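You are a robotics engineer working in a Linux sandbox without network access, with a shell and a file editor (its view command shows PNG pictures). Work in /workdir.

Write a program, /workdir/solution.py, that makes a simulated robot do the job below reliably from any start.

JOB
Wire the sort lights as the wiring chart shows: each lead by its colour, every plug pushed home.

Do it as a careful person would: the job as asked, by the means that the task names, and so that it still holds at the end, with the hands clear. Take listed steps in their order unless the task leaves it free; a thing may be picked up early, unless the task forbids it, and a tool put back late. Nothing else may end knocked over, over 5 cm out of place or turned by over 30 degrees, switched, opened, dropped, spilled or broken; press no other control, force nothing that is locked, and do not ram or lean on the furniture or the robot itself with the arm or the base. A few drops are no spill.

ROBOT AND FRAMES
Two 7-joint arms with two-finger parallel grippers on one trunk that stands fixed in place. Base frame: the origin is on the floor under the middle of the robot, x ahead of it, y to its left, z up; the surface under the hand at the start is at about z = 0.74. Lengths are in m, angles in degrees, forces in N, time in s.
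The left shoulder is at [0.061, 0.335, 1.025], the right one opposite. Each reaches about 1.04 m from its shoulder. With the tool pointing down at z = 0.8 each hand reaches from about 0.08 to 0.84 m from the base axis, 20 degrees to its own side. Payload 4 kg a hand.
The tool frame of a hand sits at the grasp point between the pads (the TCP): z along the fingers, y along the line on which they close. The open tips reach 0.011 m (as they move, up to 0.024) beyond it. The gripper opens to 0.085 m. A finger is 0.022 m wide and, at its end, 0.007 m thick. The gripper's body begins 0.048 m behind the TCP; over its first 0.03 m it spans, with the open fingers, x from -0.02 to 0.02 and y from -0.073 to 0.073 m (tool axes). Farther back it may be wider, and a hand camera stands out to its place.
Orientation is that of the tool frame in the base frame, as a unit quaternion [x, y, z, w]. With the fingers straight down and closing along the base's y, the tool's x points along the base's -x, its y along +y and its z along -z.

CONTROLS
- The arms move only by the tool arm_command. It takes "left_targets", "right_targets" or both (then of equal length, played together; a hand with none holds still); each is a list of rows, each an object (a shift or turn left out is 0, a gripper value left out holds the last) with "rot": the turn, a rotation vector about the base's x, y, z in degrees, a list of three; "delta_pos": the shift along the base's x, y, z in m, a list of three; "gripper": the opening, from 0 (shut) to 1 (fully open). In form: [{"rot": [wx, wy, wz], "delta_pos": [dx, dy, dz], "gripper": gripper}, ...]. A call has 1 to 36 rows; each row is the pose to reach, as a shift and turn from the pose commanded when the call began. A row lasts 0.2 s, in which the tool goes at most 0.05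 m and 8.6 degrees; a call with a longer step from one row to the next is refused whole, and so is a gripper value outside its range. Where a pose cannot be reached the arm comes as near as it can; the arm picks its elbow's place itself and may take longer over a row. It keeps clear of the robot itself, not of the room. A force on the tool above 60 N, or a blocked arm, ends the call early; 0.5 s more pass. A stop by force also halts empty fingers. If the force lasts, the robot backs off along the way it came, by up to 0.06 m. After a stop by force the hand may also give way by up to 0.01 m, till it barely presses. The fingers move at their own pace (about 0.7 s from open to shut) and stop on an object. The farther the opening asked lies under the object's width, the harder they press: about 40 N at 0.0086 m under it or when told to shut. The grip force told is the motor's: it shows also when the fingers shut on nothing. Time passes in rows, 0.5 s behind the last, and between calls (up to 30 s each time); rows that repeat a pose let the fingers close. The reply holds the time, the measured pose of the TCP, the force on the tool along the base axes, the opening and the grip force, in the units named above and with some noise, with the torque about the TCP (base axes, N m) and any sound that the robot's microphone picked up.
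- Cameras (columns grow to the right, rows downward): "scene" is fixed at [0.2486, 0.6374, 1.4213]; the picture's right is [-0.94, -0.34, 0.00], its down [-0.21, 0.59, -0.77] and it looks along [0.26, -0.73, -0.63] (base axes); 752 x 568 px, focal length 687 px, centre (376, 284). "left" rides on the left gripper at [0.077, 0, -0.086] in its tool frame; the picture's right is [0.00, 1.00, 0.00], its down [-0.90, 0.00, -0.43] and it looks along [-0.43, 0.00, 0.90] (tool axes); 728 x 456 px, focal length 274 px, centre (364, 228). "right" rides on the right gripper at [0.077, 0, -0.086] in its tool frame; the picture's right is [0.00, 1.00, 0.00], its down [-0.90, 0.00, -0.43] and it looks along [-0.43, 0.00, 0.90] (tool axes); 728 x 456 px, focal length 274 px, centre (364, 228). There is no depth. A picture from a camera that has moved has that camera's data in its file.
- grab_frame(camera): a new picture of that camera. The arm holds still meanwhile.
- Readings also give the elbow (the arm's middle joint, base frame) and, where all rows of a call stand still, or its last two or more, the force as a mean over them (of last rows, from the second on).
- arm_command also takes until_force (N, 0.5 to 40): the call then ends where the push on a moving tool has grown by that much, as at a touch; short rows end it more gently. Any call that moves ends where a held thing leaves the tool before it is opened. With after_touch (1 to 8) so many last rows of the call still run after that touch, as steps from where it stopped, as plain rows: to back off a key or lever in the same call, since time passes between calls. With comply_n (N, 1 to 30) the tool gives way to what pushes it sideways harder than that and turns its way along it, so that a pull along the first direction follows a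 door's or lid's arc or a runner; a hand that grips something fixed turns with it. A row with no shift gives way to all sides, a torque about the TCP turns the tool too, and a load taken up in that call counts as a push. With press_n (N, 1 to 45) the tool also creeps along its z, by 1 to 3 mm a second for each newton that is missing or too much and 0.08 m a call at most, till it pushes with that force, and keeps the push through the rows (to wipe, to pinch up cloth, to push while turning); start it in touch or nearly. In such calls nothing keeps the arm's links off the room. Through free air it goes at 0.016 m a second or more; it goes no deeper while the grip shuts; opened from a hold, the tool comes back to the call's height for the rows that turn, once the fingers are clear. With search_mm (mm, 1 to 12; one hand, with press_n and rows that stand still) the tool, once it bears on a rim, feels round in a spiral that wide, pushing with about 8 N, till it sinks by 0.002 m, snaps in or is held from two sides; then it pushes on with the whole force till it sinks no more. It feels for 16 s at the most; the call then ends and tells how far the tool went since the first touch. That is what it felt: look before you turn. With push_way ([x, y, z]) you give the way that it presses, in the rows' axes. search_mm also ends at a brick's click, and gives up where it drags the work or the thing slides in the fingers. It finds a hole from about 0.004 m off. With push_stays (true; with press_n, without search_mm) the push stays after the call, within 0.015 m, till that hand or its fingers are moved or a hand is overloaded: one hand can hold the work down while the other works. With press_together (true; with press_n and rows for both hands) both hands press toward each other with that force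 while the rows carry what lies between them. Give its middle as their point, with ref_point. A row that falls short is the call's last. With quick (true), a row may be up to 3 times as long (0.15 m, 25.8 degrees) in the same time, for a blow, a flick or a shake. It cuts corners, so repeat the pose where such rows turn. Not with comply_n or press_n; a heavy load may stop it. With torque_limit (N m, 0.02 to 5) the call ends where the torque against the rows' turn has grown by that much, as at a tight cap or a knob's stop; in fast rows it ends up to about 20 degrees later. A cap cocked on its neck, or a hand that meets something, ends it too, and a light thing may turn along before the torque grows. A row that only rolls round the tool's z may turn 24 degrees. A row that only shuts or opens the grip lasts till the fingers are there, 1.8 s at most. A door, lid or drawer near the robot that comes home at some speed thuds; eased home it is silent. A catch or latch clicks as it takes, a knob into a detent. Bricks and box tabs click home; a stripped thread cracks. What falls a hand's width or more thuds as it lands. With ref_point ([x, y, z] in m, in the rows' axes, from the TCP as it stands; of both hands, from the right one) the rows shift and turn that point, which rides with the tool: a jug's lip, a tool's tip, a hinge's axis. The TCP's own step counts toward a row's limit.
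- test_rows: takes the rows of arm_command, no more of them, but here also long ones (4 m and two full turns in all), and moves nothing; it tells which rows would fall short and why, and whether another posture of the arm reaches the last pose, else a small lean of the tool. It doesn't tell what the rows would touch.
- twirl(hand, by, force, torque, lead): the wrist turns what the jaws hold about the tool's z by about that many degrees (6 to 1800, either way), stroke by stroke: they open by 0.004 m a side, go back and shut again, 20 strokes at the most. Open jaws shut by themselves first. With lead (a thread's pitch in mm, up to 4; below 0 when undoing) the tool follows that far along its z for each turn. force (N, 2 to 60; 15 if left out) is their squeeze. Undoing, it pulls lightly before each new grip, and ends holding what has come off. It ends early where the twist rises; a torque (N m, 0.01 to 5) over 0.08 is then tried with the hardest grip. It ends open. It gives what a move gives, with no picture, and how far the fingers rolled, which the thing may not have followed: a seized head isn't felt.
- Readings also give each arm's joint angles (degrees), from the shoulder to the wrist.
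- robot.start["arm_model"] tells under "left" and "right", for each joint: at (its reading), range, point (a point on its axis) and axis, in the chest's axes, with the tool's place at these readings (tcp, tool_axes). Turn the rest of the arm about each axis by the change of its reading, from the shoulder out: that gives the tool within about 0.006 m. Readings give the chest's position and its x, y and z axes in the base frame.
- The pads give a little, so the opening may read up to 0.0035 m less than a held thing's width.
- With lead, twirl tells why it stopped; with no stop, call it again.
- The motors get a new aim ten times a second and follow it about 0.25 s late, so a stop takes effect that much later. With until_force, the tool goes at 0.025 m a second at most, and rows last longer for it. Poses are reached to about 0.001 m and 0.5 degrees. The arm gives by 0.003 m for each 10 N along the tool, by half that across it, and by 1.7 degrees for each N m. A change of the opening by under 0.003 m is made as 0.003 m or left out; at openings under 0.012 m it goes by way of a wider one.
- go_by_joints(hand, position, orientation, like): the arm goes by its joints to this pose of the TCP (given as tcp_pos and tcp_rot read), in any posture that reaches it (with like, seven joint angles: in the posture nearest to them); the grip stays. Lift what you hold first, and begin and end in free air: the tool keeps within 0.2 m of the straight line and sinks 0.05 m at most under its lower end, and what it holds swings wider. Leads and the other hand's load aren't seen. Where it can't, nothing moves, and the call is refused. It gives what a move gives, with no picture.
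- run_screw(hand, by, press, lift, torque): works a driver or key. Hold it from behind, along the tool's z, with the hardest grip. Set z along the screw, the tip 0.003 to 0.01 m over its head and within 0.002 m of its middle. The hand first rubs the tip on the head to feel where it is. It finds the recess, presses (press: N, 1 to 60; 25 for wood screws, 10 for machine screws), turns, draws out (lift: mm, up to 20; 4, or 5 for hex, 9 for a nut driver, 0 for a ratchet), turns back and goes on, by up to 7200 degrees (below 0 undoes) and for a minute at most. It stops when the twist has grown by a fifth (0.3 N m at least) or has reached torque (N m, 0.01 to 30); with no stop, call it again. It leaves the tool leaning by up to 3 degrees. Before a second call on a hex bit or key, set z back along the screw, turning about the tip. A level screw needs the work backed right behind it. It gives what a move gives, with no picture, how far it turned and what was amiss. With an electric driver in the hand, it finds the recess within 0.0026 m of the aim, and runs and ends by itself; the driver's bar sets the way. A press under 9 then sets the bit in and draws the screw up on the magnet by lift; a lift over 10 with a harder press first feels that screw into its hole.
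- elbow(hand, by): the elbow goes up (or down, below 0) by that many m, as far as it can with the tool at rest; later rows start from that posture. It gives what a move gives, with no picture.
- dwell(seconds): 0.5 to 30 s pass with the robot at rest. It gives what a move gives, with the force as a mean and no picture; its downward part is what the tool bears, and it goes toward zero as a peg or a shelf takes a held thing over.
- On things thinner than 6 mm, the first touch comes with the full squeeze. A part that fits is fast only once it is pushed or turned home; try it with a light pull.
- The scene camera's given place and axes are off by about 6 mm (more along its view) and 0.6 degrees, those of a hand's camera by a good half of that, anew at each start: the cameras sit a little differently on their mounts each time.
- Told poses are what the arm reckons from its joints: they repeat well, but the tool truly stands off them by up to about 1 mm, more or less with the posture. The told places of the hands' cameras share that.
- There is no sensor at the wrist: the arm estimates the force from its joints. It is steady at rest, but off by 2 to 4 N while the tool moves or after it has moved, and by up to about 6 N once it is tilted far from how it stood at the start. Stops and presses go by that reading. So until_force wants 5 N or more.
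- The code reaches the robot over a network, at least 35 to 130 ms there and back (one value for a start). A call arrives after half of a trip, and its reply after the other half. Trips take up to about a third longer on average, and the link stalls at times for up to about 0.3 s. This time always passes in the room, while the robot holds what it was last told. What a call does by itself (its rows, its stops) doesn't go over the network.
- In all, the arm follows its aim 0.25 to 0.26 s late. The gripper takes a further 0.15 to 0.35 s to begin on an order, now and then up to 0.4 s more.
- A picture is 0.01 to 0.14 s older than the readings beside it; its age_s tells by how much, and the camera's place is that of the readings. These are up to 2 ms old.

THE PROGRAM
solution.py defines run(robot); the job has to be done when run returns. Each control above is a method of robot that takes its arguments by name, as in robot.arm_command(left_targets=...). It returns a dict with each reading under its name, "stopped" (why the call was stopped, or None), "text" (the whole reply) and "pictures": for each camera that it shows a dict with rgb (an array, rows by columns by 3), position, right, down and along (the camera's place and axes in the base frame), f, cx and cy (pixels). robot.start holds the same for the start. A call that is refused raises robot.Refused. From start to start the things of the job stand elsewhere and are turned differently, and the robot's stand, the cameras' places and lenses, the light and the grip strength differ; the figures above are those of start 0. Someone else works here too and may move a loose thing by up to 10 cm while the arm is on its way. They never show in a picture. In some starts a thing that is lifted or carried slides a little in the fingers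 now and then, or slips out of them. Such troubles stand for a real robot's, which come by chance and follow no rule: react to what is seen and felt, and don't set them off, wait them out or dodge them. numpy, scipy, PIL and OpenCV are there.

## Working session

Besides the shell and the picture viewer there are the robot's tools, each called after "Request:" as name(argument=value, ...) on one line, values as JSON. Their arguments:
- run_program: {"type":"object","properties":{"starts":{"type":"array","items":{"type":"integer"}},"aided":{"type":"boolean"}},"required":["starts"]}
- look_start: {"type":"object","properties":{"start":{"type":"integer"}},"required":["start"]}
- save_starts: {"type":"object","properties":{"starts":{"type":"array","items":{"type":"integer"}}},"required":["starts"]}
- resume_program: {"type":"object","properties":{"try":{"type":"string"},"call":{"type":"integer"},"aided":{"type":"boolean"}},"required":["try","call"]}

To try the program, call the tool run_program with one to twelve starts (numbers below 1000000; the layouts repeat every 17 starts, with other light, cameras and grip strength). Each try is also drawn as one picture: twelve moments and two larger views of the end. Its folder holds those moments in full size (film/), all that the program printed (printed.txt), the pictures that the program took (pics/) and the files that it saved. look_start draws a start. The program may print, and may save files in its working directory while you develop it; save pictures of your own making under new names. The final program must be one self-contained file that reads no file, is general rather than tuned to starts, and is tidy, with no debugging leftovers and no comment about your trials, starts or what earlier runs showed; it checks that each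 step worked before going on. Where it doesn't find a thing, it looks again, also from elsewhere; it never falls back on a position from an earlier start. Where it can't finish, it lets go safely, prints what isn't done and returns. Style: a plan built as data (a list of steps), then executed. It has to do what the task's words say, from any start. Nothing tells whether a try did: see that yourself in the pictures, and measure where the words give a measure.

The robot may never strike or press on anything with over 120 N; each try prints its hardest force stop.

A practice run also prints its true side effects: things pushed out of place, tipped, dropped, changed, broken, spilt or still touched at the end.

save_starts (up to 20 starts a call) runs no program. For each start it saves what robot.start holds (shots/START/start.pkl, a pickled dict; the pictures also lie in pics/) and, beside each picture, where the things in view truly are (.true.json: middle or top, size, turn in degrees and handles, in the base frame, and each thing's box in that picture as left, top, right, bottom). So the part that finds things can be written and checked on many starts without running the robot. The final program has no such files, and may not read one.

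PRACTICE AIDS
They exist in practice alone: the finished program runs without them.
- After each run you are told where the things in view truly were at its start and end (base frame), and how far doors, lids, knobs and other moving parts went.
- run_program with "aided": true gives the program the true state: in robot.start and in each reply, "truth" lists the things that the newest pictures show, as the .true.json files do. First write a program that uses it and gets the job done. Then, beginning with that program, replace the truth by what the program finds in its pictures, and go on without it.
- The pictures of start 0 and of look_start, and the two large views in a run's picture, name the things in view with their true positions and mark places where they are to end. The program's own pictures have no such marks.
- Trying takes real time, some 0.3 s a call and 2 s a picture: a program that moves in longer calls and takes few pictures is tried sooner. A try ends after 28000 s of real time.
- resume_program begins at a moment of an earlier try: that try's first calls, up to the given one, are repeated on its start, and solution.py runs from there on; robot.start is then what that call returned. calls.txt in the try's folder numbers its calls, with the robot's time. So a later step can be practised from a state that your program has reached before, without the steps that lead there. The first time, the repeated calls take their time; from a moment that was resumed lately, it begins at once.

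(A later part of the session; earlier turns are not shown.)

```bash
cd /workdir && sed -n 1,460p solution.py
```

```text
"""Wire the sort lights as the wiring chart shows.

The hand cameras find the row of boxes and are calibrated on its sockets. Then each plug is picked up,
lined up with its socket, felt into it, pushed home and inspected.
"""
from collections import Counter, namedtuple
from contextlib import suppress
from functools import cached_property
from itertools import combinations, permutations, product

import cv2
import numpy as np
from scipy import ndimage
from scipy.optimize import least_squares
from scipy.spatial.transform import Rotation

# ---------------------------------------------------------------------------------------------------
# The job and its things. Lengths are in m, angles in degrees and forces in N.
# ---------------------------------------------------------------------------------------------------

CHART = {
    "red": ("SUPPLY DC", "CONTROLLER POWER"),
    "grey": ("READER DATA", "CONTROLLER SCAN"),
    "yellow": ("CONTROLLER LINE", "LAMP A IN"),
    "white": ("LAMP A OUT", "LAMP B IN"),
}

# Width and height of a plug's body, length of its nose, and width and height of its socket's opening.
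Kind = namedtuple("Kind", "width height nose hole is_round")
BARREL = Kind(0.013, 0.013, 0.010, (0.0065, 0.0065), True)
USB = Kind(0.017, 0.011, 0.009, (0.013, 0.0055), False)
RJ45 = Kind(0.017, 0.014, 0.013, (0.0127, 0.009), False)
KINDS = {"red": BARREL, "grey": USB, "yellow": RJ45, "white": RJ45}
BODY = 0.030
SLEEVE, SLEEVE_WIDTH, LEAD_WIDTH = 0.010, 0.007, 0.004

# The leads' colours (red, green, blue) as multiples of the table's.
SHADES = {"red": (1.03, 0.34, 0.38), "grey": (0.93, 1.03, 1.28), "yellow": (1.46, 1.31, 0.52),
          "white": (1.41, 1.52, 1.77)}

# How far to the left of lamp B's socket each socket is looked for.
SOCKETS = {
    "SUPPLY DC": 0.635, "READER DATA": 0.510, "CONTROLLER POWER": 0.400, "CONTROLLER SCAN": 0.340,
    "CONTROLLER LINE": 0.280, "LAMP A IN": 0.185, "LAMP A OUT": 0.125, "LAMP B IN": 0.0,
}
LEAD_OF = {socket: colour for colour, ends in CHART.items() for socket in ends}
LAMP_PITCH = 0.155
BOX_HEIGHT = 0.085
SOCKET_HEIGHT = 0.040
TABLE = 0.74

TILT = 15.0
UP = np.array([0.0, 0.0, 1.0])


class Setback(Exception):
    """A step did not work out; it may be tried anew."""


def unit(vector):
    return vector / np.linalg.norm(vector)


def heading(yaw):
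    return np.array([np.cos(np.radians(yaw)), np.sin(np.radians(yaw)), 0.0])


def yaw_of(vector):
    return float(np.degrees(np.arctan2(vector[1], vector[0])))


def wrap(angle):
    return (angle + 180.0) % 360.0 - 180.0


def ramp(value, span):
    return np.clip(value / span, 0.0, 1.0)


def frame(yaw, pitch=0.0, roll=0.0):
    """Axes (ahead, left, up) as columns; a positive pitch lifts the nose."""
    return Rotation.from_euler("ZYX", [yaw, -pitch, roll], degrees=True).as_matrix()


def tool_axes(yaw, tilt=TILT):
    """The tool pointing down and, by tilt, ahead, with its camera trailing."""
    return frame(yaw, tilt) @ np.diag([-1.0, 1.0, -1.0])


def turn_between(axes, to):
    return Rotation.from_matrix(to @ axes.T).as_rotvec(degrees=True)


def turned(axes, turn):
    return Rotation.from_rotvec(turn, degrees=True).as_matrix() @ axes


# ---------------------------------------------------------------------------------------------------
# The robot
# ---------------------------------------------------------------------------------------------------

FULL_OPENING = 0.085
WRIST_LENGTH = 0.31


def tip_reach(opening):
    """How far the fingertips stand out beyond the TCP."""
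    return 0.024 - 0.013 * ((opening - 0.010) / 0.075) ** 2


def finger_outline(opening):
    """Corners of the finger on the tool's +y side with its links, in the tool frame."""
    half, tip = opening / 2, tip_reach(opening)
    profile = [(0.011, half, tip), (0.011, half + 0.007, tip), (0.011, half + 0.013, tip - 0.012),
               (0.011, half, tip - 0.038), (0.014, half + 0.034, tip - 0.052),
               (0.020, 0.058 + 0.18 * opening, -0.075), (0.020, 0.005, -0.075)]
    return np.array([(sign * x, y, z) for x, y, z in profile for sign in (1, -1)])


class Chain:
    """An arm's kinematics, for choosing a posture before the arm is moved."""

    def __init__(self, model, chest, chest_axes):
        chest_axes = np.array(chest_axes, float).T
        self.rest = np.radians(model["at"])
        self.limits = np.array(model["range"])
        self.points = np.array(model["point"]) @ chest_axes.T + chest
        self.axes = np.array([unit(chest_axes @ axis) for axis in model["axis"]])
        self.tcp = chest_axes @ model["tcp"] + chest
        self.tool = chest_axes @ np.array(model["tool_axes"]).T

    def forward(self, joints):
        """The tool's place and axes, and a point and the direction of each joint's axis."""
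        turns = Rotation.from_rotvec(self.axes * (joints - self.rest)[:, None]).as_matrix()
        turn, shift, points, axes = np.eye(3), np.zeros(3), [], []
        for own, point, axis in zip(turns, self.points, self.axes):
            points.append(turn @ point + shift)
            axes.append(turn @ axis)
            shift = shift + turn @ (point - own @ point)
            turn = turn @ own
        return turn @ self.tcp + shift, turn @ self.tool, np.array(points), np.array(axes)

    def solve(self, pos, axes, swing, joints):
        """Joint angles and elbow for a pose, the elbow swung that far to the left; None if out of reach."""
        left = unit(np.cross(UP, pos - WRIST_LENGTH * axes[:, 2] - self.points[1]))
        for _ in range(30):
            tcp, tool, points, joint_axes = self.forward(joints)
            miss = np.r_[pos - tcp, 0.3 * np.radians(turn_between(tool, axes)),
                         swing - left @ (points[3] - points[1])]
            if np.abs(miss).max() < 5e-4:
                return joints, points[3]
            slope = np.vstack([np.cross(joint_axes, tcp - points).T, 0.3 * joint_axes.T,
                               np.cross(joint_axes, points[3] - points) @ left * (np.arange(7) < 3)])
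            step = slope.T @ np.linalg.solve(slope @ slope.T + 1e-4 * np.eye(7), miss)
            joints = joints + step * min(1.0, 0.5 / np.abs(step).max())
        return None

    def posture(self, poses, elbow_span, present):
        """The best joint angles at the first pose for going on through the others, or None.

        The last joint's stops lie where the tool heads as the forearm does, so a path has to stay on one side
        of them. The wrist also has to stay bent, and the elbow within its span of y.
        """
        best = (-np.inf, None)
        for swing in (0.0, 0.06, -0.06, 0.12, -0.12, 0.18, -0.18, 0.23, -0.23):
            joints, path = self.rest, []
            for pos, axes in poses:
                found = self.solve(pos, axes, swing, joints)
                if found is None or not elbow_span[0] < found[1][1] < elbow_span[1]:
                    break
                joints = found[0]
                path.append(np.degrees(joints))
            else:
                path = np.array(path)
                path += wrap(path[0]) - path[0]
                spare = min((path - self.limits[:, 0]).min(), (self.limits[:, 1] - path).min(),
                            path[:, 5].min() - 10.0, path[:, 3].min() - 20.0)
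                merit = min(spare, 25.0) - 30.0 * abs(swing) - 0.02 * abs(path[0, 6] - present[6])
                if spare > 2.0 and merit > best[0]:
                    best = (merit, path[0])
        return best[1]


class Arm:
    """One arm with its hand and camera. It keeps count of the commanded pose, which the rows start from."""

    def __init__(self, robot, side):
        self.robot, self.side = robot, side
        self.reply = start = robot.start
        self.chain = Chain(start["arm_model"][side], np.array(start["chest position"]), start["chest axes"])
        self.aim_pos, self.aim_axes = self.pos, self.axes
        self.mount = np.zeros(6)
        self.row, self.sockets = None, {}
        self.elbow_span = (-0.38, 0.6)
        self.heard_snap = False

    @property
    def pos(self):
        return np.array(self.reply[self.side + "_tcp_pos"])

    @property
    def axes(self):
        return Rotation.from_quat(self.reply[self.side + "_tcp_rot"]).as_matrix()

    @property
    def force(self):
        return np.array(self.reply[self.side + "_wrist_force"])

    @property
    def joints(self):
        return self.reply[self.side + "_joint angles"]

    @property
    def opening(self):
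        return self.reply[self.side + "_gripper_width"]

    def call(self, control, **arguments):
        try:
            self.reply = getattr(self.robot, control)(**arguments)
        except self.robot.Refused as refusal:
            raise Setback(f"the {self.side} arm was refused its move: {refusal}") from None

    def play(self, poses, opening=None, **options):
        """Runs one call whose rows are the given poses."""
        rows = [{"delta_pos": (pos - self.aim_pos).tolist(), "rot": turn_between(self.aim_axes, axes).tolist()}
                for pos, axes in poses]
        if opening is not None:
            rows[0]["gripper"] = opening / FULL_OPENING
        self.call("arm_command", **{self.side + "_targets": rows}, **options)
        self.heard_snap |= any(line.startswith("heard") and "snap" in line for line in self.reply["text"].splitlines())
        self.aim_pos, self.aim_axes = (self.pos, self.axes) if self.reply["stopped"] else poses[-1]

    def line_to(self, pos, axes, step, turn_step=6.0):
        turn = turn_between(self.aim_axes, axes)
        count = int(max(np.linalg.norm(pos - self.aim_pos) / step, np.linalg.norm(turn) / turn_step)) + 1
        return [(self.aim_pos + share * (pos - self.aim_pos), turned(self.aim_axes, share * turn))
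                for share in np.arange(1, count + 1) / count]

    def mind_elbow(self):
        """Raises the elbow, and so brings it in, when it has drifted to the end of its span."""
        low, high = self.elbow_span
        if not low + 0.02 < self.reply[self.side + "_elbow"][1] < high - 0.02:
            with suppress(Setback):
                self.call("elbow", hand=self.side, by=0.05)

    def move(self, pos, axes=None, step=0.03, opening=None):
        """Goes in a straight line through free air, and checks that the tool got there."""
        axes = self.aim_axes if axes is None else axes
        for _ in range(2):
            poses = self.line_to(pos, axes, step)
            for first in range(0, len(poses), 4):
                self.mind_elbow()
                self.play(poses[first:first + 4], opening)
                if self.reply["stopped"]:
                    raise Setback(f"the {self.side} hand was {self.reply['stopped']}")
            if np.linalg.norm(self.pos - pos) < 0.004 and np.linalg.norm(turn_between(self.axes, axes)) < 2.0:
                return
            if np.linalg.norm(self.force) > 10:
                self.relax()
                raise Setback(f"the {self.side} hand met something")
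            self.aim_pos, self.aim_axes = self.pos, self.axes
        raise Setback(f"the {self.side} hand fell short of its aim")

    def place(self, pos, axes):
        """Moves, then takes out what the joints' friction has left over."""
        self.move(pos, axes, step=0.01)
        for _ in range(3):
            if np.linalg.norm(pos - self.pos) < 0.0005:
                break
            self.play([(self.aim_pos + pos - self.pos, turned(self.aim_axes, turn_between(self.axes, axes)))])

    def lower(self, pos, axes):
        """Comes down gently, and tells whether the tool got there without meeting anything."""
        self.play(self.line_to(pos, axes, 0.005), until_force=10)
        return self.pos[2] < pos[2] + 0.002

    def relax(self):
        """Takes the strain out of the arm without moving the tool."""
        self.play(self.line_to(self.pos, self.axes, 0.005, 1.0))
        for _ in range(3):
            if np.linalg.norm(self.force) < 5:
                break
            self.play(self.line_to(self.aim_pos + 0.0003 * self.force, self.aim_axes, 0.005))
        self.aim_pos, self.aim_axes = self.pos, self.axes

    def grip(self, opening):
        self.play([(self.aim_pos, self.aim_axes)], opening)

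    def open_wide(self):
        if self.opening < FULL_OPENING - 0.005:
            self.grip(FULL_OPENING)

    def posture_for(self, poses):
        return self.chain.posture(poses, self.elbow_span, self.joints)

    def take_posture(self, pos, axes, joints):
        self.call("go_by_joints", hand=self.side, position=pos.tolist(),
                  orientation=Rotation.from_matrix(axes).as_quat().tolist(), like=joints.tolist())
        if self.reply["stopped"] or np.linalg.norm(self.pos - pos) > 0.004:
            self.aim_pos, self.aim_axes = self.pos, self.axes
            raise Setback(f"the {self.side} arm did not reach its posture")
        self.aim_pos, self.aim_axes = pos, axes

    def look(self):
        self.call("dwell", seconds=0.5)
        picture = self.robot.grab_frame(camera=self.side)["pictures"][self.side]
        return View(picture, self.mount, self.pos, self.axes, self.opening)


# ---------------------------------------------------------------------------------------------------
# Pictures
# ---------------------------------------------------------------------------------------------------

class View:
    """A hand camera's picture. mount is that camera's error (shift, turn), shared by all its pictures."""

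    def __init__(self, picture, mount, tool_pos, tool_axes, opening):
        self.rgb = np.asarray(picture["rgb"], np.float32)
        self.told_pos = np.array(picture["position"])
        self.told_axes = Rotation.from_matrix(np.column_stack(
            [picture["right"], picture["down"], picture["along"]])).as_matrix()
        self.focal = picture["f"]
        self.centre = np.array([picture["cx"], picture["cy"]]) - 0.5
        self.mount = mount
        self.tool_pos, self.tool_axes, self.opening = tool_pos, tool_axes, opening

    def pose(self, mount=None):
        mount = self.mount if mount is None else mount
        return (self.told_pos + self.told_axes @ mount[:3],
                self.told_axes @ Rotation.from_rotvec(mount[3:]).as_matrix())

    def project(self, points, mount=None):
        pos, axes = self.pose(mount)
        local = (points - pos) @ axes
        return self.centre + self.focal * local[..., :2] / np.maximum(local[..., 2:], 1e-3)

    def sample(self, points, image=None):
        """The picture's values at a grid of points in the room; 0 outside the picture."""
        pixels = self.project(points).astype(np.float32)
        return cv2.remap(self.rgb if image is None else image, pixels[..., 0], pixels[..., 1], cv2.INTER_LINEAR)

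    @cached_property
    def smooth(self):
        return cv2.GaussianBlur(self.rgb, (0, 0), 0.8)

    @cached_property
    def clear(self):
        """1 where the picture is well away from the fingers and its own border, else 0."""
        clear = np.ones(self.rgb.shape[:2], np.uint8)
        for side in (1, -1):
            corners = self.tool_pos + (finger_outline(self.opening) * [1, side, 1]) @ self.tool_axes.T
            cv2.fillConvexPoly(clear, cv2.convexHull(np.round(self.project(corners)).astype(np.int32)), 0)
        return (ndimage.distance_transform_edt(np.pad(clear, 1))[1:-1, 1:-1] > 5).astype(np.float32)


def grid(origin, down, downs, right, rights):
    """Points for a picture of a plane: its rows run along down, its columns along right."""
    return origin + np.multiply.outer(downs, down)[:, None] + np.multiply.outer(rights, right)[None]


def spread(reach, step):
    count = int(round(reach / step))
    return np.arange(-count, count + 1) * step


class Row:
    """The row of boxes: the foot of lamp B's front under its socket, and the heading into the fronts."""

    def __init__(self, foot, yaw):
        self.foot, self.yaw = foot, yaw
        self.ahead, self.left = heading(yaw), heading(yaw + 90.0)

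    def point(self, ahead, left, up):
        return self.foot + ahead * self.ahead + left * self.left + up * UP

    def local(self, points):
        return (points - self.foot) @ frame(self.yaw)

    def socket(self, name):
        return self.point(0.0, SOCKETS[name], SOCKET_HEIGHT)


def find_row(view):
    """Finds the row roughly, by the front feet of the green and the blue lamp."""
    step = 0.002
    plane = grid(TABLE * UP, heading(0), np.arange(0.35, 0.95, step), heading(90), np.arange(-0.8, 0.5, step))
    red, green, blue = np.moveaxis(view.sample(plane, view.smooth), -1, 0)
    feet = []
    for mask in (green > 1.3 * np.maximum(red, blue) + 3, (blue > 1.6 * red + 3) & (blue > 1.25 * green)):
        labels, count = ndimage.label(ndimage.binary_opening(mask, iterations=2))
        blobs = [plane[labels == label] for label in range(1, count + 1)]
        blobs = [blob for blob in blobs if len(blob) * step ** 2 > 0.004]
        if not blobs:
            return None
        blob = min(blobs, key=lambda points: points[:, 0].min())
        near = np.percentile(blob[:, 0], 0.5)
        feet.append(np.array([near, blob[blob[:, 0] < near + 0.015, 1].mean(), TABLE]))
    if abs(np.linalg.norm(feet[0] - feet[1]) - LAMP_PITCH) > 0.02:
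        return None
    return Row(feet[1], yaw_of(feet[0] - feet[1]) - 90.0)



# ---------------------------------------------------------------------------------------------------
# Finding the sockets, and with them the error of a hand camera's mount
# ---------------------------------------------------------------------------------------------------

FACE_STEP = 0.00025
RIM = 0.0009
MOUNT_SPREAD = np.r_[0.004, 0.004, 0.008, np.radians([0.5, 0.5, 0.5])]


def socket_patterns(kind, blur):
    """A socket's opening and rim as seen from the front."""
    across, down = np.meshgrid(*(spread(size / 2 + 0.0035, FACE_STEP) for size in kind.hole))
    if kind.is_round:
        outside = np.hypot(across, down) - kind.hole[0] / 2
    else:
        outside = np.maximum(np.abs(across) - kind.hole[0] / 2, np.abs(down) - kind.hole[1] / 2)
    opening, with_rim = (np.clip(0.5 - (outside - grown) / FACE_STEP, 0, 1) for grown in (0.0, RIM))
    patterns = [ndimage.gaussian_filter(pattern, blur / FACE_STEP) for pattern in (opening, with_rim - opening)]
    return np.array([pattern - pattern.mean() for pattern in patterns], np.float32)


def socket_likeness(view, row, name, place, reach):
    """How much the box front looks like that socket (0 to 1) at shifts down and to the right of a place."""
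    kind = KINDS[LEAD_OF[name]]
    line = view.pose()[0] - place
    pixel = np.linalg.norm(line) / view.focal
    slant = np.abs(unit(line) @ row.ahead) / np.hypot(unit(line) @ row.ahead, unit(line) @ np.array([row.left, UP]).T)
    if pixel > 0.0011 or slant.min() < 0.33:
        return None
    patterns = socket_patterns(kind, 0.8 * pixel / slant)
    width, height = (reach + size / 2 + 0.0035 for size in kind.hole)
    points = grid(place, -UP, spread(height, FACE_STEP), -row.left, spread(width, FACE_STEP))
    patch = view.sample(points).mean(axis=-1)
    seen = view.sample(points, view.clear)
    window = np.ones(patterns.shape[1:], np.float32)
    total, squares, cover, *overlaps = (cv2.matchTemplate(image, pattern, cv2.TM_CCORR) for image, pattern in (
        (patch - patch.mean(), window), ((patch - patch.mean()) ** 2, window), (seen, window),
        (patch, patterns[0]), (patch, patterns[1])))
    flat = patterns.reshape(2, -1)
    opening, rim = np.tensordot(np.linalg.inv(flat @ flat.T), overlaps, 1)
    share = (opening * overlaps[0] + rim * overlaps[1]) / (squares - total ** 2 / window.size + window.size)
    return share * (rim > opening + 4) * (opening < 0.4 * rim.clip(min=0) + 2) * (cover > 0.999 * window.size)


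def peak(scores, step):
    """The highest score, and its place (rows, columns) measured from the middle; None if it is cut off."""
    at = np.array(np.unravel_index(scores.argmax(), scores.shape))
    if at.min() == 0 or (at + 1 == scores.shape).any():
        return 0.0, None
    lines = scores[at[0] - 1:at[0] + 2, at[1]], scores[at[0], at[1] - 1:at[1] + 2]
    if np.min(lines) <= 0:
        return 0.0, None
    fine = [0.5 * (before - after) / min(before - 2 * top + after, -1e-9) for before, top, after in lines]
    return scores.max(), (at + fine - (np.array(scores.shape) - 1) / 2) * step


def sight_sockets(view, row, places, reach, together=False):
```

```bash
cd /workdir && sed -n 460,880p solution.py
```

```text
def sight_sockets(view, row, places, reach, together=False):
    """The pixels at which the view shows sockets, looked for near their places, singly or as one pattern."""
    maps = {name: socket_likeness(view, row, name, place, reach) for name, place in places.items()}
    maps = {name: scores for name, scores in maps.items() if scores is not None}
    if together and maps:
        size = min(min(scores.shape) for scores in maps.values())
        pattern = sum(ndimage.maximum_filter(scores[:size, :size], 17) ** 2 for scores in maps.values())
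        shift = peak(ndimage.gaussian_filter(pattern, 4), FACE_STEP)[1]
        if shift is None:
            return {}
        moved = {name: places[name] - shift[0] * UP - shift[1] * row.left for name in maps}
        return sight_sockets(view, row, moved, 0.005)
    pixels = {}
    for name, scores in maps.items():
        score, shift = peak(scores, FACE_STEP)
        if score > 0.5:
            pixels[name] = view.project(places[name] - shift[0] * UP - shift[1] * row.left)
    return pixels


def adjust(sightings, row):
    """Fits the camera's mount and the sockets' places to the sightings (view, socket, pixel)."""
    names = list(SOCKETS)

    def unpack(values):
        fitted = Row(row.foot + values[6:9], row.yaw + values[9])
        return values[:6], fitted, {name: fitted.socket(name) + own
                                    for name, own in zip(names, values[10:].reshape(-1, 3))}

    def misses(values):
        mount, _, places = unpack(values)
        pixels = np.array([view.project(places[name], mount) - pixel for view, name, pixel in sightings]) / 0.4
        softened = pixels / (1 + (pixels ** 2).sum(axis=1, keepdims=True) / 9) ** 0.4
        return np.r_[softened.ravel(), values / spreads]

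    spreads = np.r_[MOUNT_SPREAD, 0.02, 0.02, 0.0005, 2.0, np.tile([0.001, 0.001, 0.0003], len(names))]
    return unpack(least_squares(misses, np.zeros(len(spreads)), x_scale=spreads).x)


# ---------------------------------------------------------------------------------------------------
# Finding the plugs
# ---------------------------------------------------------------------------------------------------

MAP_STEP = 0.001

# A plug: the middle of its body, and its axes (nose, left, up).
Plug = namedtuple("Plug", "colour centre axes")


def lying(colour, place, yaw):
    return Plug(colour, np.r_[place[:2], TABLE + KINDS[colour].height / 2], frame(yaw))


def hue(rgb):
    """Colour apart from brightness."""
    return rgb / (rgb.mean(axis=-1, keepdims=True) + 0.02) - 1.0


def plug_parts(kind):
    """Points on a plug's body, and on its sleeve with the start of the lead, in the plug's frame."""
    angles = np.radians(np.arange(7.5, 360, 15))
    circle = np.column_stack([np.zeros_like(angles), np.cos(angles), np.sin(angles)])
    edge = 0.0012
    core = 0 if kind.is_round else np.sign(circle) * [0, kind.width / 2 - edge, kind.height / 2 - edge]
    radius = kind.width / 2 if kind.is_round else edge
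    rounding = [(edge * (1 - np.cos(angle)), edge * (1 - np.sin(angle))) for angle in np.radians([0, 45, 90])]
    body = [core + circle * (radius - inward) + [end * (BODY / 2 - short), 0, 0]
            for end in (1, -1) for inward, short in rounding]
    tail = [circle * radius - [BODY / 2 + back, 0, 0] for radius, back in ((0.0036, 0.0), (0.0022, SLEEVE + 0.004))]
    return np.vstack(body), np.vstack(tail)


def outline(view, plug, rear_only):
    """Points on the plug's outline as the view sees it (in the plug's frame), and their outward directions."""
    kind = KINDS[plug.colour]
    parts = plug_parts(kind)
    pixels = [view.project(plug.centre + part @ plug.axes.T).astype(np.float32) for part in parts]
    hulls = [cv2.convexHull(part, returnPoints=False).ravel() for part in pixels]
    points, normals = [], []
    for own, other, count in ((0, 1, 90), (1, 0, 40)):
        corners, shown, rival = parts[own][hulls[own]], pixels[own][hulls[own]], pixels[other][hulls[other]]
        length = np.r_[0, np.cumsum(np.linalg.norm(np.roll(shown, -1, 0) - shown, axis=1))]
        for place in np.interp(np.arange(count) / count * length[-1], length, np.arange(len(length))):
            first, second, share = int(place), (int(place) + 1) % len(shown), place % 1
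            pixel = shown[first] + share * (shown[second] - shown[first])
            if cv2.pointPolygonTest(rival, pixel.tolist(), True) < -1:
                points.append(corners[first] + share * (corners[second] - corners[first]))
                normals.append(unit(shown[second] - shown[first])[::-1] * [1, -1])
    points, normals = np.array(points), np.array(normals)
    # The metal nose has much the same hue as a grey or white body, so there is no edge to go by.
    at_nose = (points[:, 0] > BODY / 2 - 0.002) & (np.abs(points[:, 1]) < 0.006) & (not kind.is_round)
    kept = (points[:, 0] > -BODY / 2 - SLEEVE) & (points[:, 0] < -0.012 if rear_only else ~at_nose)
    return points[kept], normals[kept]


def contrasts(view, tint, plug, moves, gap, rear_only):
    """The tint inside the outline less that outside, for each move (shift and turn in the plug's frame)."""
    points, normals = outline(view, plug, rear_only)
    turns = Rotation.from_rotvec(moves[:, 3:], degrees=True).as_matrix()
    pixels = view.project(plug.centre + (points @ turns.transpose(0, 2, 1) + moves[:, None, :3]) @ plug.axes.T)
    inside, outside = (cv2.remap(tint, (pixels + side * gap * normals).astype(np.float32), None, cv2.INTER_LINEAR)
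                       for side in (-1, 1))
    return (inside - outside).mean(axis=1)


def slippage(before, after, held):
    """By how many pixels the held plug's rear has moved in the hand's camera from one view to the other."""
    kind, reach = KINDS[held.colour], 16
    plug, half = in_room(held, before.tool_pos, before.tool_axes), kind.width / 2 - 0.002
    corners = np.array([[0.003 - BODY / 2, half, kind.height / 2], [-SLEEVE - BODY / 2, -half, -0.004]])
    pixels = np.round(before.project(plug.centre + corners @ plug.axes.T)).astype(int)
    (left, upper), (right, lower) = pixels.min(axis=0), pixels.max(axis=0) + 1
    edges = [np.sqrt(np.linalg.norm(np.gradient(view.smooth, axis=(0, 1)), axis=(0, 3)) + 1)
             for view in (before, after)]
    likeness = cv2.matchTemplate(edges[1][upper - reach:lower + reach, left:right],
                                 edges[0][upper:lower, left:right], cv2.TM_CCOEFF_NORMED)
    return abs(likeness.argmax() - reach) if likeness.max() > likeness[reach - 1:reach + 2].max() + 0.1 else 0


# The moves that a fit may make: (shift, turn) in the plug's frame.
ON_TABLE = np.diag([0.001, 0.001, 0.001, 3.0, 3.0, 3.0])[[0, 1, 5]]
WITHOUT_TURNING = ON_TABLE[:2]


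class Scene:
    """A view of the table before the boxes, its colours taken relative to the table's own."""

    def __init__(self, view, row):
        self.view, self.row = view, row
        area = grid(row.foot, row.ahead, np.arange(-0.25, -0.02, 0.004), row.left, np.arange(-0.1, 0.75, 0.004))
        self.table = np.median(view.sample(area)[view.sample(area, view.clear) > 0.99], axis=0)
        self.hues = hue(view.smooth / self.table)
        self.tints = {}

    def tint(self, colour):
        """For each pixel, how far (0 to 1) its hue goes from the table's to that of the lead."""
        if colour not in self.tints:
            aim = hue(np.array(SHADES[colour]))
            share = self.hues @ aim / (aim @ aim)
            astray = np.linalg.norm(self.hues - share[..., None] * aim, axis=-1) / np.linalg.norm(aim)
            self.tints[colour] = (np.clip(share, 0, 1) * np.exp(-(astray / 0.5) ** 4)).astype(np.float32)
        return self.tints[colour]

    def colour_of(self, plug):
        """The lead whose shade is nearest to that of the plug's top."""
        ahead, left, up = plug.axes.T
        top = grid(plug.centre + up * KINDS[plug.colour].height / 2,
                   ahead, spread(0.009, MAP_STEP), left, spread(0.003, MAP_STEP))
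        around = grid(plug.centre, ahead, spread(0.03, 0.002), left, spread(0.04, 0.002))
        bare = (np.linalg.norm(self.view.sample(around, self.hues), axis=-1) < 0.08) & (
            self.view.sample(around, self.view.clear) > 0.99)
        table = np.median(self.view.sample(around)[bare], axis=0) if bare.sum() > 50 else self.table
        shade = np.log(np.median(self.view.sample(top), axis=(0, 1)) / table + 0.01)
        return min(SHADES, key=lambda colour: np.linalg.norm(shade - np.log(SHADES[colour])))

    def loose_plugs(self, colour):
        """The plugs with that colour's hue which lie on the table, the clearest first; grey and white share a hue."""
        view, tint = self.view, self.tint(colour)
        plane = grid(self.row.point(0, 0, KINDS[colour].height / 2), self.row.ahead,
                     np.arange(-0.30, -0.004, MAP_STEP), self.row.left, np.arange(-0.24, 0.88, MAP_STEP))
        depth = ndimage.distance_transform_edt(view.sample(plane, tint * view.clear) > 0.5) * MAP_STEP
        stout = (depth > 0.0045) & (ndimage.maximum_filter(depth, 31) < 0.017)
        bulk = ndimage.gaussian_filter(depth * stout, 4)
        found = []
        for place in plane[stout & (bulk == ndimage.maximum_filter(bulk, 13))]:
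            guesses = [self.fit(lying(colour, place, yaw), ON_TABLE, (6,)) for yaw in range(0, 360, 30)]
            guesses.sort(key=self.match, reverse=True)
            guesses = [self.fit(plug, ON_TABLE, (3, 1.5, 0.6)) for plug in guesses[:3]]
            found.append(max(((self.match(plug), plug) for plug in guesses), key=lambda pair: pair[0]))
        plugs = []
        for score, plug in sorted(found, key=lambda pair: -pair[0]):
            if (score > 0.6 and self.row.local(plug.centre)[0] < -0.005
                    and all(np.linalg.norm(plug.centre - other.centre) > 0.012 for other in plugs)):
                plugs.append(plug)
        return plugs

    def find_again(self, plug):
        """The plug as this view shows it, if it still lies about where it was seen before; else None."""
        sights = [self.fit(plug, ON_TABLE, (6, 3, 1.5, 0.6)), *self.loose_plugs(plug.colour)]
        near = [seen for seen in sights if np.linalg.norm(seen.centre - plug.centre) < 0.015
                and seen.axes[:, 0] @ plug.axes[:, 0] > 0.9 and self.match(seen) > 0.55]
        return max(near, key=self.match, default=None)

    def pixels_per_metre(self, plug):
        return self.view.focal / np.linalg.norm(plug.centre - self.view.told_pos)

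    def fit(self, plug, freedoms, reaches, rear_only=False):
        """Moves the plug, by ever smaller steps, till its outline best encloses its tint."""
        steps = np.array(list(product(np.linspace(-1, 1, 7), repeat=len(freedoms)))) @ freedoms
        for reach in reaches:
            gap = max(1.2, 0.0003 * reach * self.pixels_per_metre(plug))
            scores = contrasts(self.view, self.tint(plug.colour), plug, steps * reach, gap, rear_only)
            move = steps[scores.argmax()] * reach
            plug = Plug(plug.colour, plug.centre + plug.axes @ move[:3], plug.axes @ turned(np.eye(3), move[3:]))
        return plug

    def match(self, plug, rear_only=False):
        """How well (0 to 1) the plug's outline encloses its tint, and a lead of that tint follows."""
        gap = max(2.0, 0.0015 * self.pixels_per_metre(plug))
        contrast = contrasts(self.view, self.tint(plug.colour), plug, np.zeros((1, 6)), gap, rear_only)[0]
        return 0.8 * contrast + 0.2 * self.lead_behind(plug)

    def lead_behind(self, plug):
        ahead, left, _ = plug.axes.T
        behind = grid(plug.centre, -ahead, np.arange(0.034, 0.050, 0.002), left, spread(0.010, MAP_STEP))
        before_boxes = self.row.local(behind)[..., 0] < -0.012
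        return (self.view.sample(behind, self.tint(plug.colour)) * before_boxes).max(axis=1).mean()

    def course(self, plug):
        """Follows the lead from the plug backwards, also under others: places on it, each with its heading there."""
        yaw, tint = yaw_of(plug.axes[:, 0]), self.tint(plug.colour) * self.view.clear
        place = np.r_[plug.centre[:2], TABLE + LEAD_WIDTH] - (BODY / 2 + SLEEVE) * heading(yaw)
        for _ in range(16):
            yaws = yaw + spread(25, 2.5)
            rays = place - np.multiply.outer(np.arange(2, 14) * 0.002, [heading(each) for each in yaws])
            near, far = (half.mean(axis=0) for half in np.split(self.view.sample(rays, tint), 2))
            tints = near if near.max() > 0.35 else far
            if tints.max() < 0.35:
                return
            yaw = np.average(yaws, weights=(tints / tints.max()) ** 8)
            place = place - 0.01 * heading(yaw)
            yield place, yaw

    def lead_from(self, plug, bridge=False):
        """The pixels of the plug's lead, as far as it is seen unbroken or is joined up by the bridging pixels."""
        labels = ndimage.label((self.tint(plug.colour) > 0.35) | bridge, np.ones((3, 3)))[0].astype(np.float32)
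        label = cv2.remap(labels, np.float32([[self.view.project(plug.centre)]]), None, cv2.INTER_NEAREST)
        return (labels == label) & (labels > 0)

    def lies_under(self, plugs, other):
        """Whether the lead between two plugs is cut off from sight where the lead of the other plug crosses it."""
        bridge = ndimage.binary_dilation(self.lead_from(other), iterations=2)
        directly, bridged = ((self.lead_from(plugs[0], pixels) & self.lead_from(plugs[-1], pixels)).any()
                             for pixels in (False, bridge))
        return bridged and not directly

    def room(self, plug, other=None, stretch=None):
        """How wide the bare table is on both sides of the plug's body, or of a stretch (place, yaw) of its lead.

        It is below 0 where another lead lies on top. With another plug given, only that one's lead counts.
        """
        view = self.view
        busy = (self.lead_from(other) if other else np.linalg.norm(self.hues, axis=-1) > 0.1) * view.clear
        foreign = busy * (np.max([self.tint(colour) for colour in SHADES], axis=0) - self.tint(plug.colour) > 0.6)
        body = view.project(plug.centre + plug_parts(KINDS[plug.colour])[0] * [1.1, 1.2, 1.1] @ plug.axes.T)
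        cv2.fillConvexPoly(busy, cv2.convexHull(np.round(body).astype(np.int32)), 0)
        place, yaw = stretch or (plug.centre - 0.0025 * plug.axes[:, 0], yaw_of(plug.axes[:, 0]))
        across = spread(0.04, MAP_STEP)
        beside = np.abs(across) - (SLEEVE_WIDTH if stretch else KINDS[plug.colour].width) / 2
        strip = grid(np.r_[place[:2], TABLE + 0.002], heading(yaw + 90), across, heading(yaw), spread(0.012, MAP_STEP))
        taken = (view.sample(strip, foreign) > 0.5) | ((view.sample(strip, busy) > 0.5) & (beside > 0.003)[:, None])
        return beside[(taken & (self.row.local(strip)[..., 0] < -0.003)).sum(axis=1) > 1].min(initial=0.03)

    def clutter(self, place, colour):
        """The share of the table round a place that is not seen to be bare; that colour's lead counts less."""
        patch = grid(place, self.row.ahead, spread(0.035, 0.002), self.row.left, spread(0.03, 0.002))
        bare = np.maximum(np.linalg.norm(self.hues, axis=-1) < 0.1, 0.7 * (self.tint(colour) > 0.2)) * self.view.clear
        return 1.0 - self.view.sample(patch, bare).mean()


# ---------------------------------------------------------------------------------------------------
# Holding a plug
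# ---------------------------------------------------------------------------------------------------

HOVER = 0.05 * UP
CARRY = 0.035 * UP
HOVER_OPENING = 0.035
FINGER_ROOM = 0.0135

# A firm grasp will do for plugging in; the others only for moving the plug to a better place.
Grasp = namedtuple("Grasp", "pos axes opening width rank")
FIRM, FOR_MOVING, CRAMPED = range(3)


def in_hand(plug, tool_pos, tool_axes):
    return Plug(plug.colour, (plug.centre - tool_pos) @ tool_axes, tool_axes.T @ plug.axes)


def in_room(held, tool_pos, tool_axes):
    return Plug(held.colour, tool_pos + tool_axes @ held.centre, tool_axes @ held.axes)


def tool_for(held, plug):
    """The tool's pose that brings the held plug to where the given one is."""
    axes = plug.axes @ held.axes.T
    return plug.centre - axes @ held.centre, axes


def before_socket(row, place, colour, gap):
    """A plug in line with the socket at that place, its body short of the box by gap."""
    return Plug(colour, np.r_[place[:2], TABLE + SOCKET_HEIGHT] - (BODY / 2 + gap) * row.ahead, frame(row.yaw))


def clearance(row, filled, pos, axes, opening):
    """How far the hand, coming from above, stays from the boxes, their lamps and the plugs in the filled sockets."""
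    finger = finger_outline(opening)
    finger = np.vstack([finger + share * (np.roll(finger, 2, axis=0) - finger) for share in (0, 0.25, 0.5, 0.75)])
    palm = [0.04 * heading(yaw) - [0, 0, back] for yaw in range(0, 360, 30) for back in (0.078, 0.1)]
    camera = list(product((0.06, 0.11), (-0.025, 0.025), (-0.075, -0.12)))
    ahead, left, up = row.local(pos + np.vstack([finger, finger * [1, -1, 1], palm, camera]) @ axes.T).T
    gaps = [np.maximum(-ahead, up - BOX_HEIGHT), np.maximum(0.02 - ahead, up - BOX_HEIGHT - 0.042)]
    gaps += [np.max([-BODY - SLEEVE - 0.003 - ahead, np.abs(left - SOCKETS[socket]) - 0.009, up - 0.047], axis=0)
             for socket in filled]
    return np.min(gaps)


def upright_pose(tips, yaw):
    return tips + tip_reach(SLEEVE_WIDTH) * UP, tool_axes(yaw, 0)


def sleeve_pose(plug, tips_below):
    """The pose that has the fingers upright on the sleeve, their front edges just behind the body."""
    ahead = plug.axes[:, 0]
    return upright_pose(plug.centre - (BODY / 2 + 0.0125) * ahead - tips_below * UP, yaw_of(ahead))


def body_grasps(plug, scene, rank):
    width, yaw, room = KINDS[plug.colour].width, yaw_of(plug.axes[:, 0]), scene.room(plug)
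    is_cramped = room < FINGER_ROOM
    for tilt, skew in ((TILT, 0), (25, 0), (TILT, 12), (25, 12), (25, 25), (35, 25), (35, 40)):
        # Where another lead runs close by, the fingers stand steeper and close above it.
        tilt, rise = (tilt - 10, 0.005) if is_cramped else (tilt, 0.0012)
        axes = tool_axes(yaw - skew * np.sign(wrap(yaw - scene.row.yaw)), tilt)
        tip = np.r_[plug.centre[:2], TABLE + rise + 0.011 * np.sin(np.radians(tilt))] - 0.0025 * plug.axes[:, 0]
        opening = width + 2 * np.clip(room - 0.011, 0.003, 0.007) + 0.03 * np.sin(np.radians(skew))
        yield Grasp(tip - tip_reach(width) * axes[:, 2], axes, opening, width,
                    CRAMPED if is_cramped else FOR_MOVING if skew > 20 else rank)


def tail_grasps(plug, scene, rank):
    """Grasps on the sleeve, and farther back on the lead."""
    pos, axes = sleeve_pose(plug, KINDS[plug.colour].height / 2 - 0.001)
    if scene.room(plug, stretch=(pos, yaw_of(plug.axes[:, 0]))) >= FINGER_ROOM:
        yield Grasp(pos, axes, 0.018, SLEEVE_WIDTH, rank)
    for place, yaw in list(scene.course(plug))[1:]:
        if scene.room(plug, stretch=(place, yaw)) >= FINGER_ROOM:
            yield Grasp(*upright_pose(np.r_[place[:2], TABLE + 0.0003], yaw), 0.018, LEAD_WIDTH, FOR_MOVING)


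def grasps(plug, scene, filled, is_stiff):
    """Ways to take a lying plug that keep the hand clear of everything else.

    The body is the steadier hold. For a stiff socket it is the sleeve, where the fingers cannot slide in a push.
    """
    ways = [*body_grasps(plug, scene, FOR_MOVING if is_stiff else FIRM),
            *tail_grasps(plug, scene, FIRM if is_stiff else FOR_MOVING)]
    return [grasp for grasp in ways if clearance(scene.row, filled, grasp.pos, grasp.axes, grasp.opening) > 0.004]


def hover_over(plug, row, filled, axes):
    """The tool's place, with these axes, for a close look at a lying plug."""
    pos = plug.centre - 0.0025 * plug.axes[:, 0] - 0.022 * axes[:, 2] + HOVER
    while clearance(row, filled, pos, axes, HOVER_OPENING) < 0.006:
        pos = pos + 0.005 * UP
    return pos


# ---------------------------------------------------------------------------------------------------
# The work
# ---------------------------------------------------------------------------------------------------

# Poses from which a hand sees the sockets: (ahead, left, up, yaw, tilt) in the row's frame.
SOCKET_VIEWS = {
    "right": [(-0.07, 0.30, 0.09, 0, 42), (-0.09, 0.25, 0.10, 20, 35), (-0.035, 0.28, 0.11, 0, 8),
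              (-0.035, 0.125, 0.11, 0, 8), (-0.09, 0.14, 0.10, -30, 35), (-0.07, 0.07, 0.09, 0, 42)],
    "left": [(-0.07, 0.33, 0.09, 0, 42), (-0.09, 0.38, 0.10, -20, 35), (-0.035, 0.34, 0.11, 0, 8),
             (-0.035, 0.51, 0.11, 0, 8), (-0.09, 0.50, 0.10, 30, 35), (-0.07, 0.57, 0.09, 0, 42)],
}
ROW_MIDDLE = 0.31
LOOKOUT_BACK, LOOKOUT_HEIGHT = 0.17, 0.24

# Where a plug's nose is offered to its socket, one after the other: (left, up) from the place that was seen.
PROBES = 0.002 * np.array([(0, 0), (0, 1), (0, -1), (1, 0), (-1, 0), (1, 1), (-1, 1), (1, -1), (-1, -1)])
# A nose goes in freely but for this last stretch.
TIGHT_STRETCH = 0.0055


class Job:
    """What is known of the table, and the actions that the plan is made of."""

    def __init__(self, robot):
        self.arms = {side: Arm(robot, side) for side in ("left", "right")}
        self.arm = self.arms["right"]
        self.row = None
        self.scene, self.scenes = None, {}
        self.loose = {colour: [] for colour in CHART}
        self.stiff, self.fumbles = set(), Counter()
        self.tried, self.entered, self.snapped, self.home = set(), set(), set(), set()
        self.held = self.first_look = None

    # Getting about

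    def nearest_arms(self, left):
        return [self.arms[side] for side in (("left", "right") if left > ROW_MIDDLE else ("right", "left"))]

    def lookout(self, left):
        return self.row.point(-LOOKOUT_BACK, np.clip(left, -0.02, 0.70), LOOKOUT_HEIGHT)

    def rise(self):
        """Brings the working hand up and back into free air."""
        arm = self.arm
        if arm.pos[2] < TABLE + 0.11:
            arm.move(np.r_[arm.aim_pos[:2], TABLE + 0.12], step=0.015)
        if arm.pos[2] < TABLE + LOOKOUT_HEIGHT - 0.02:
            arm.move(self.lookout(self.row.local(arm.pos)[1]))

    def park(self, arm):
        pos = np.array([0.38, self.row.foot[1] + (0.68 if arm.side == "left" else 0.0), 1.10])
        outward = yaw_of(pos - arm.chain.points[1])
        for turn in (40, 60, 25, -40):
            if np.linalg.norm(arm.pos - pos) < 0.01:
                return
            axes = tool_axes(outward + (turn if arm.side == "left" else -turn), 0)
            joints = arm.posture_for([(pos, axes)])
            if joints is not None:
                with suppress(Setback):
                    return arm.take_posture(pos, axes, joints)
        raise Setback(f"the {arm.side} arm cannot get out of the way")

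    def set_out(self, arm, poses):
        """Takes the arm to the first pose, in a posture that suits the others too; False if there is none."""
```

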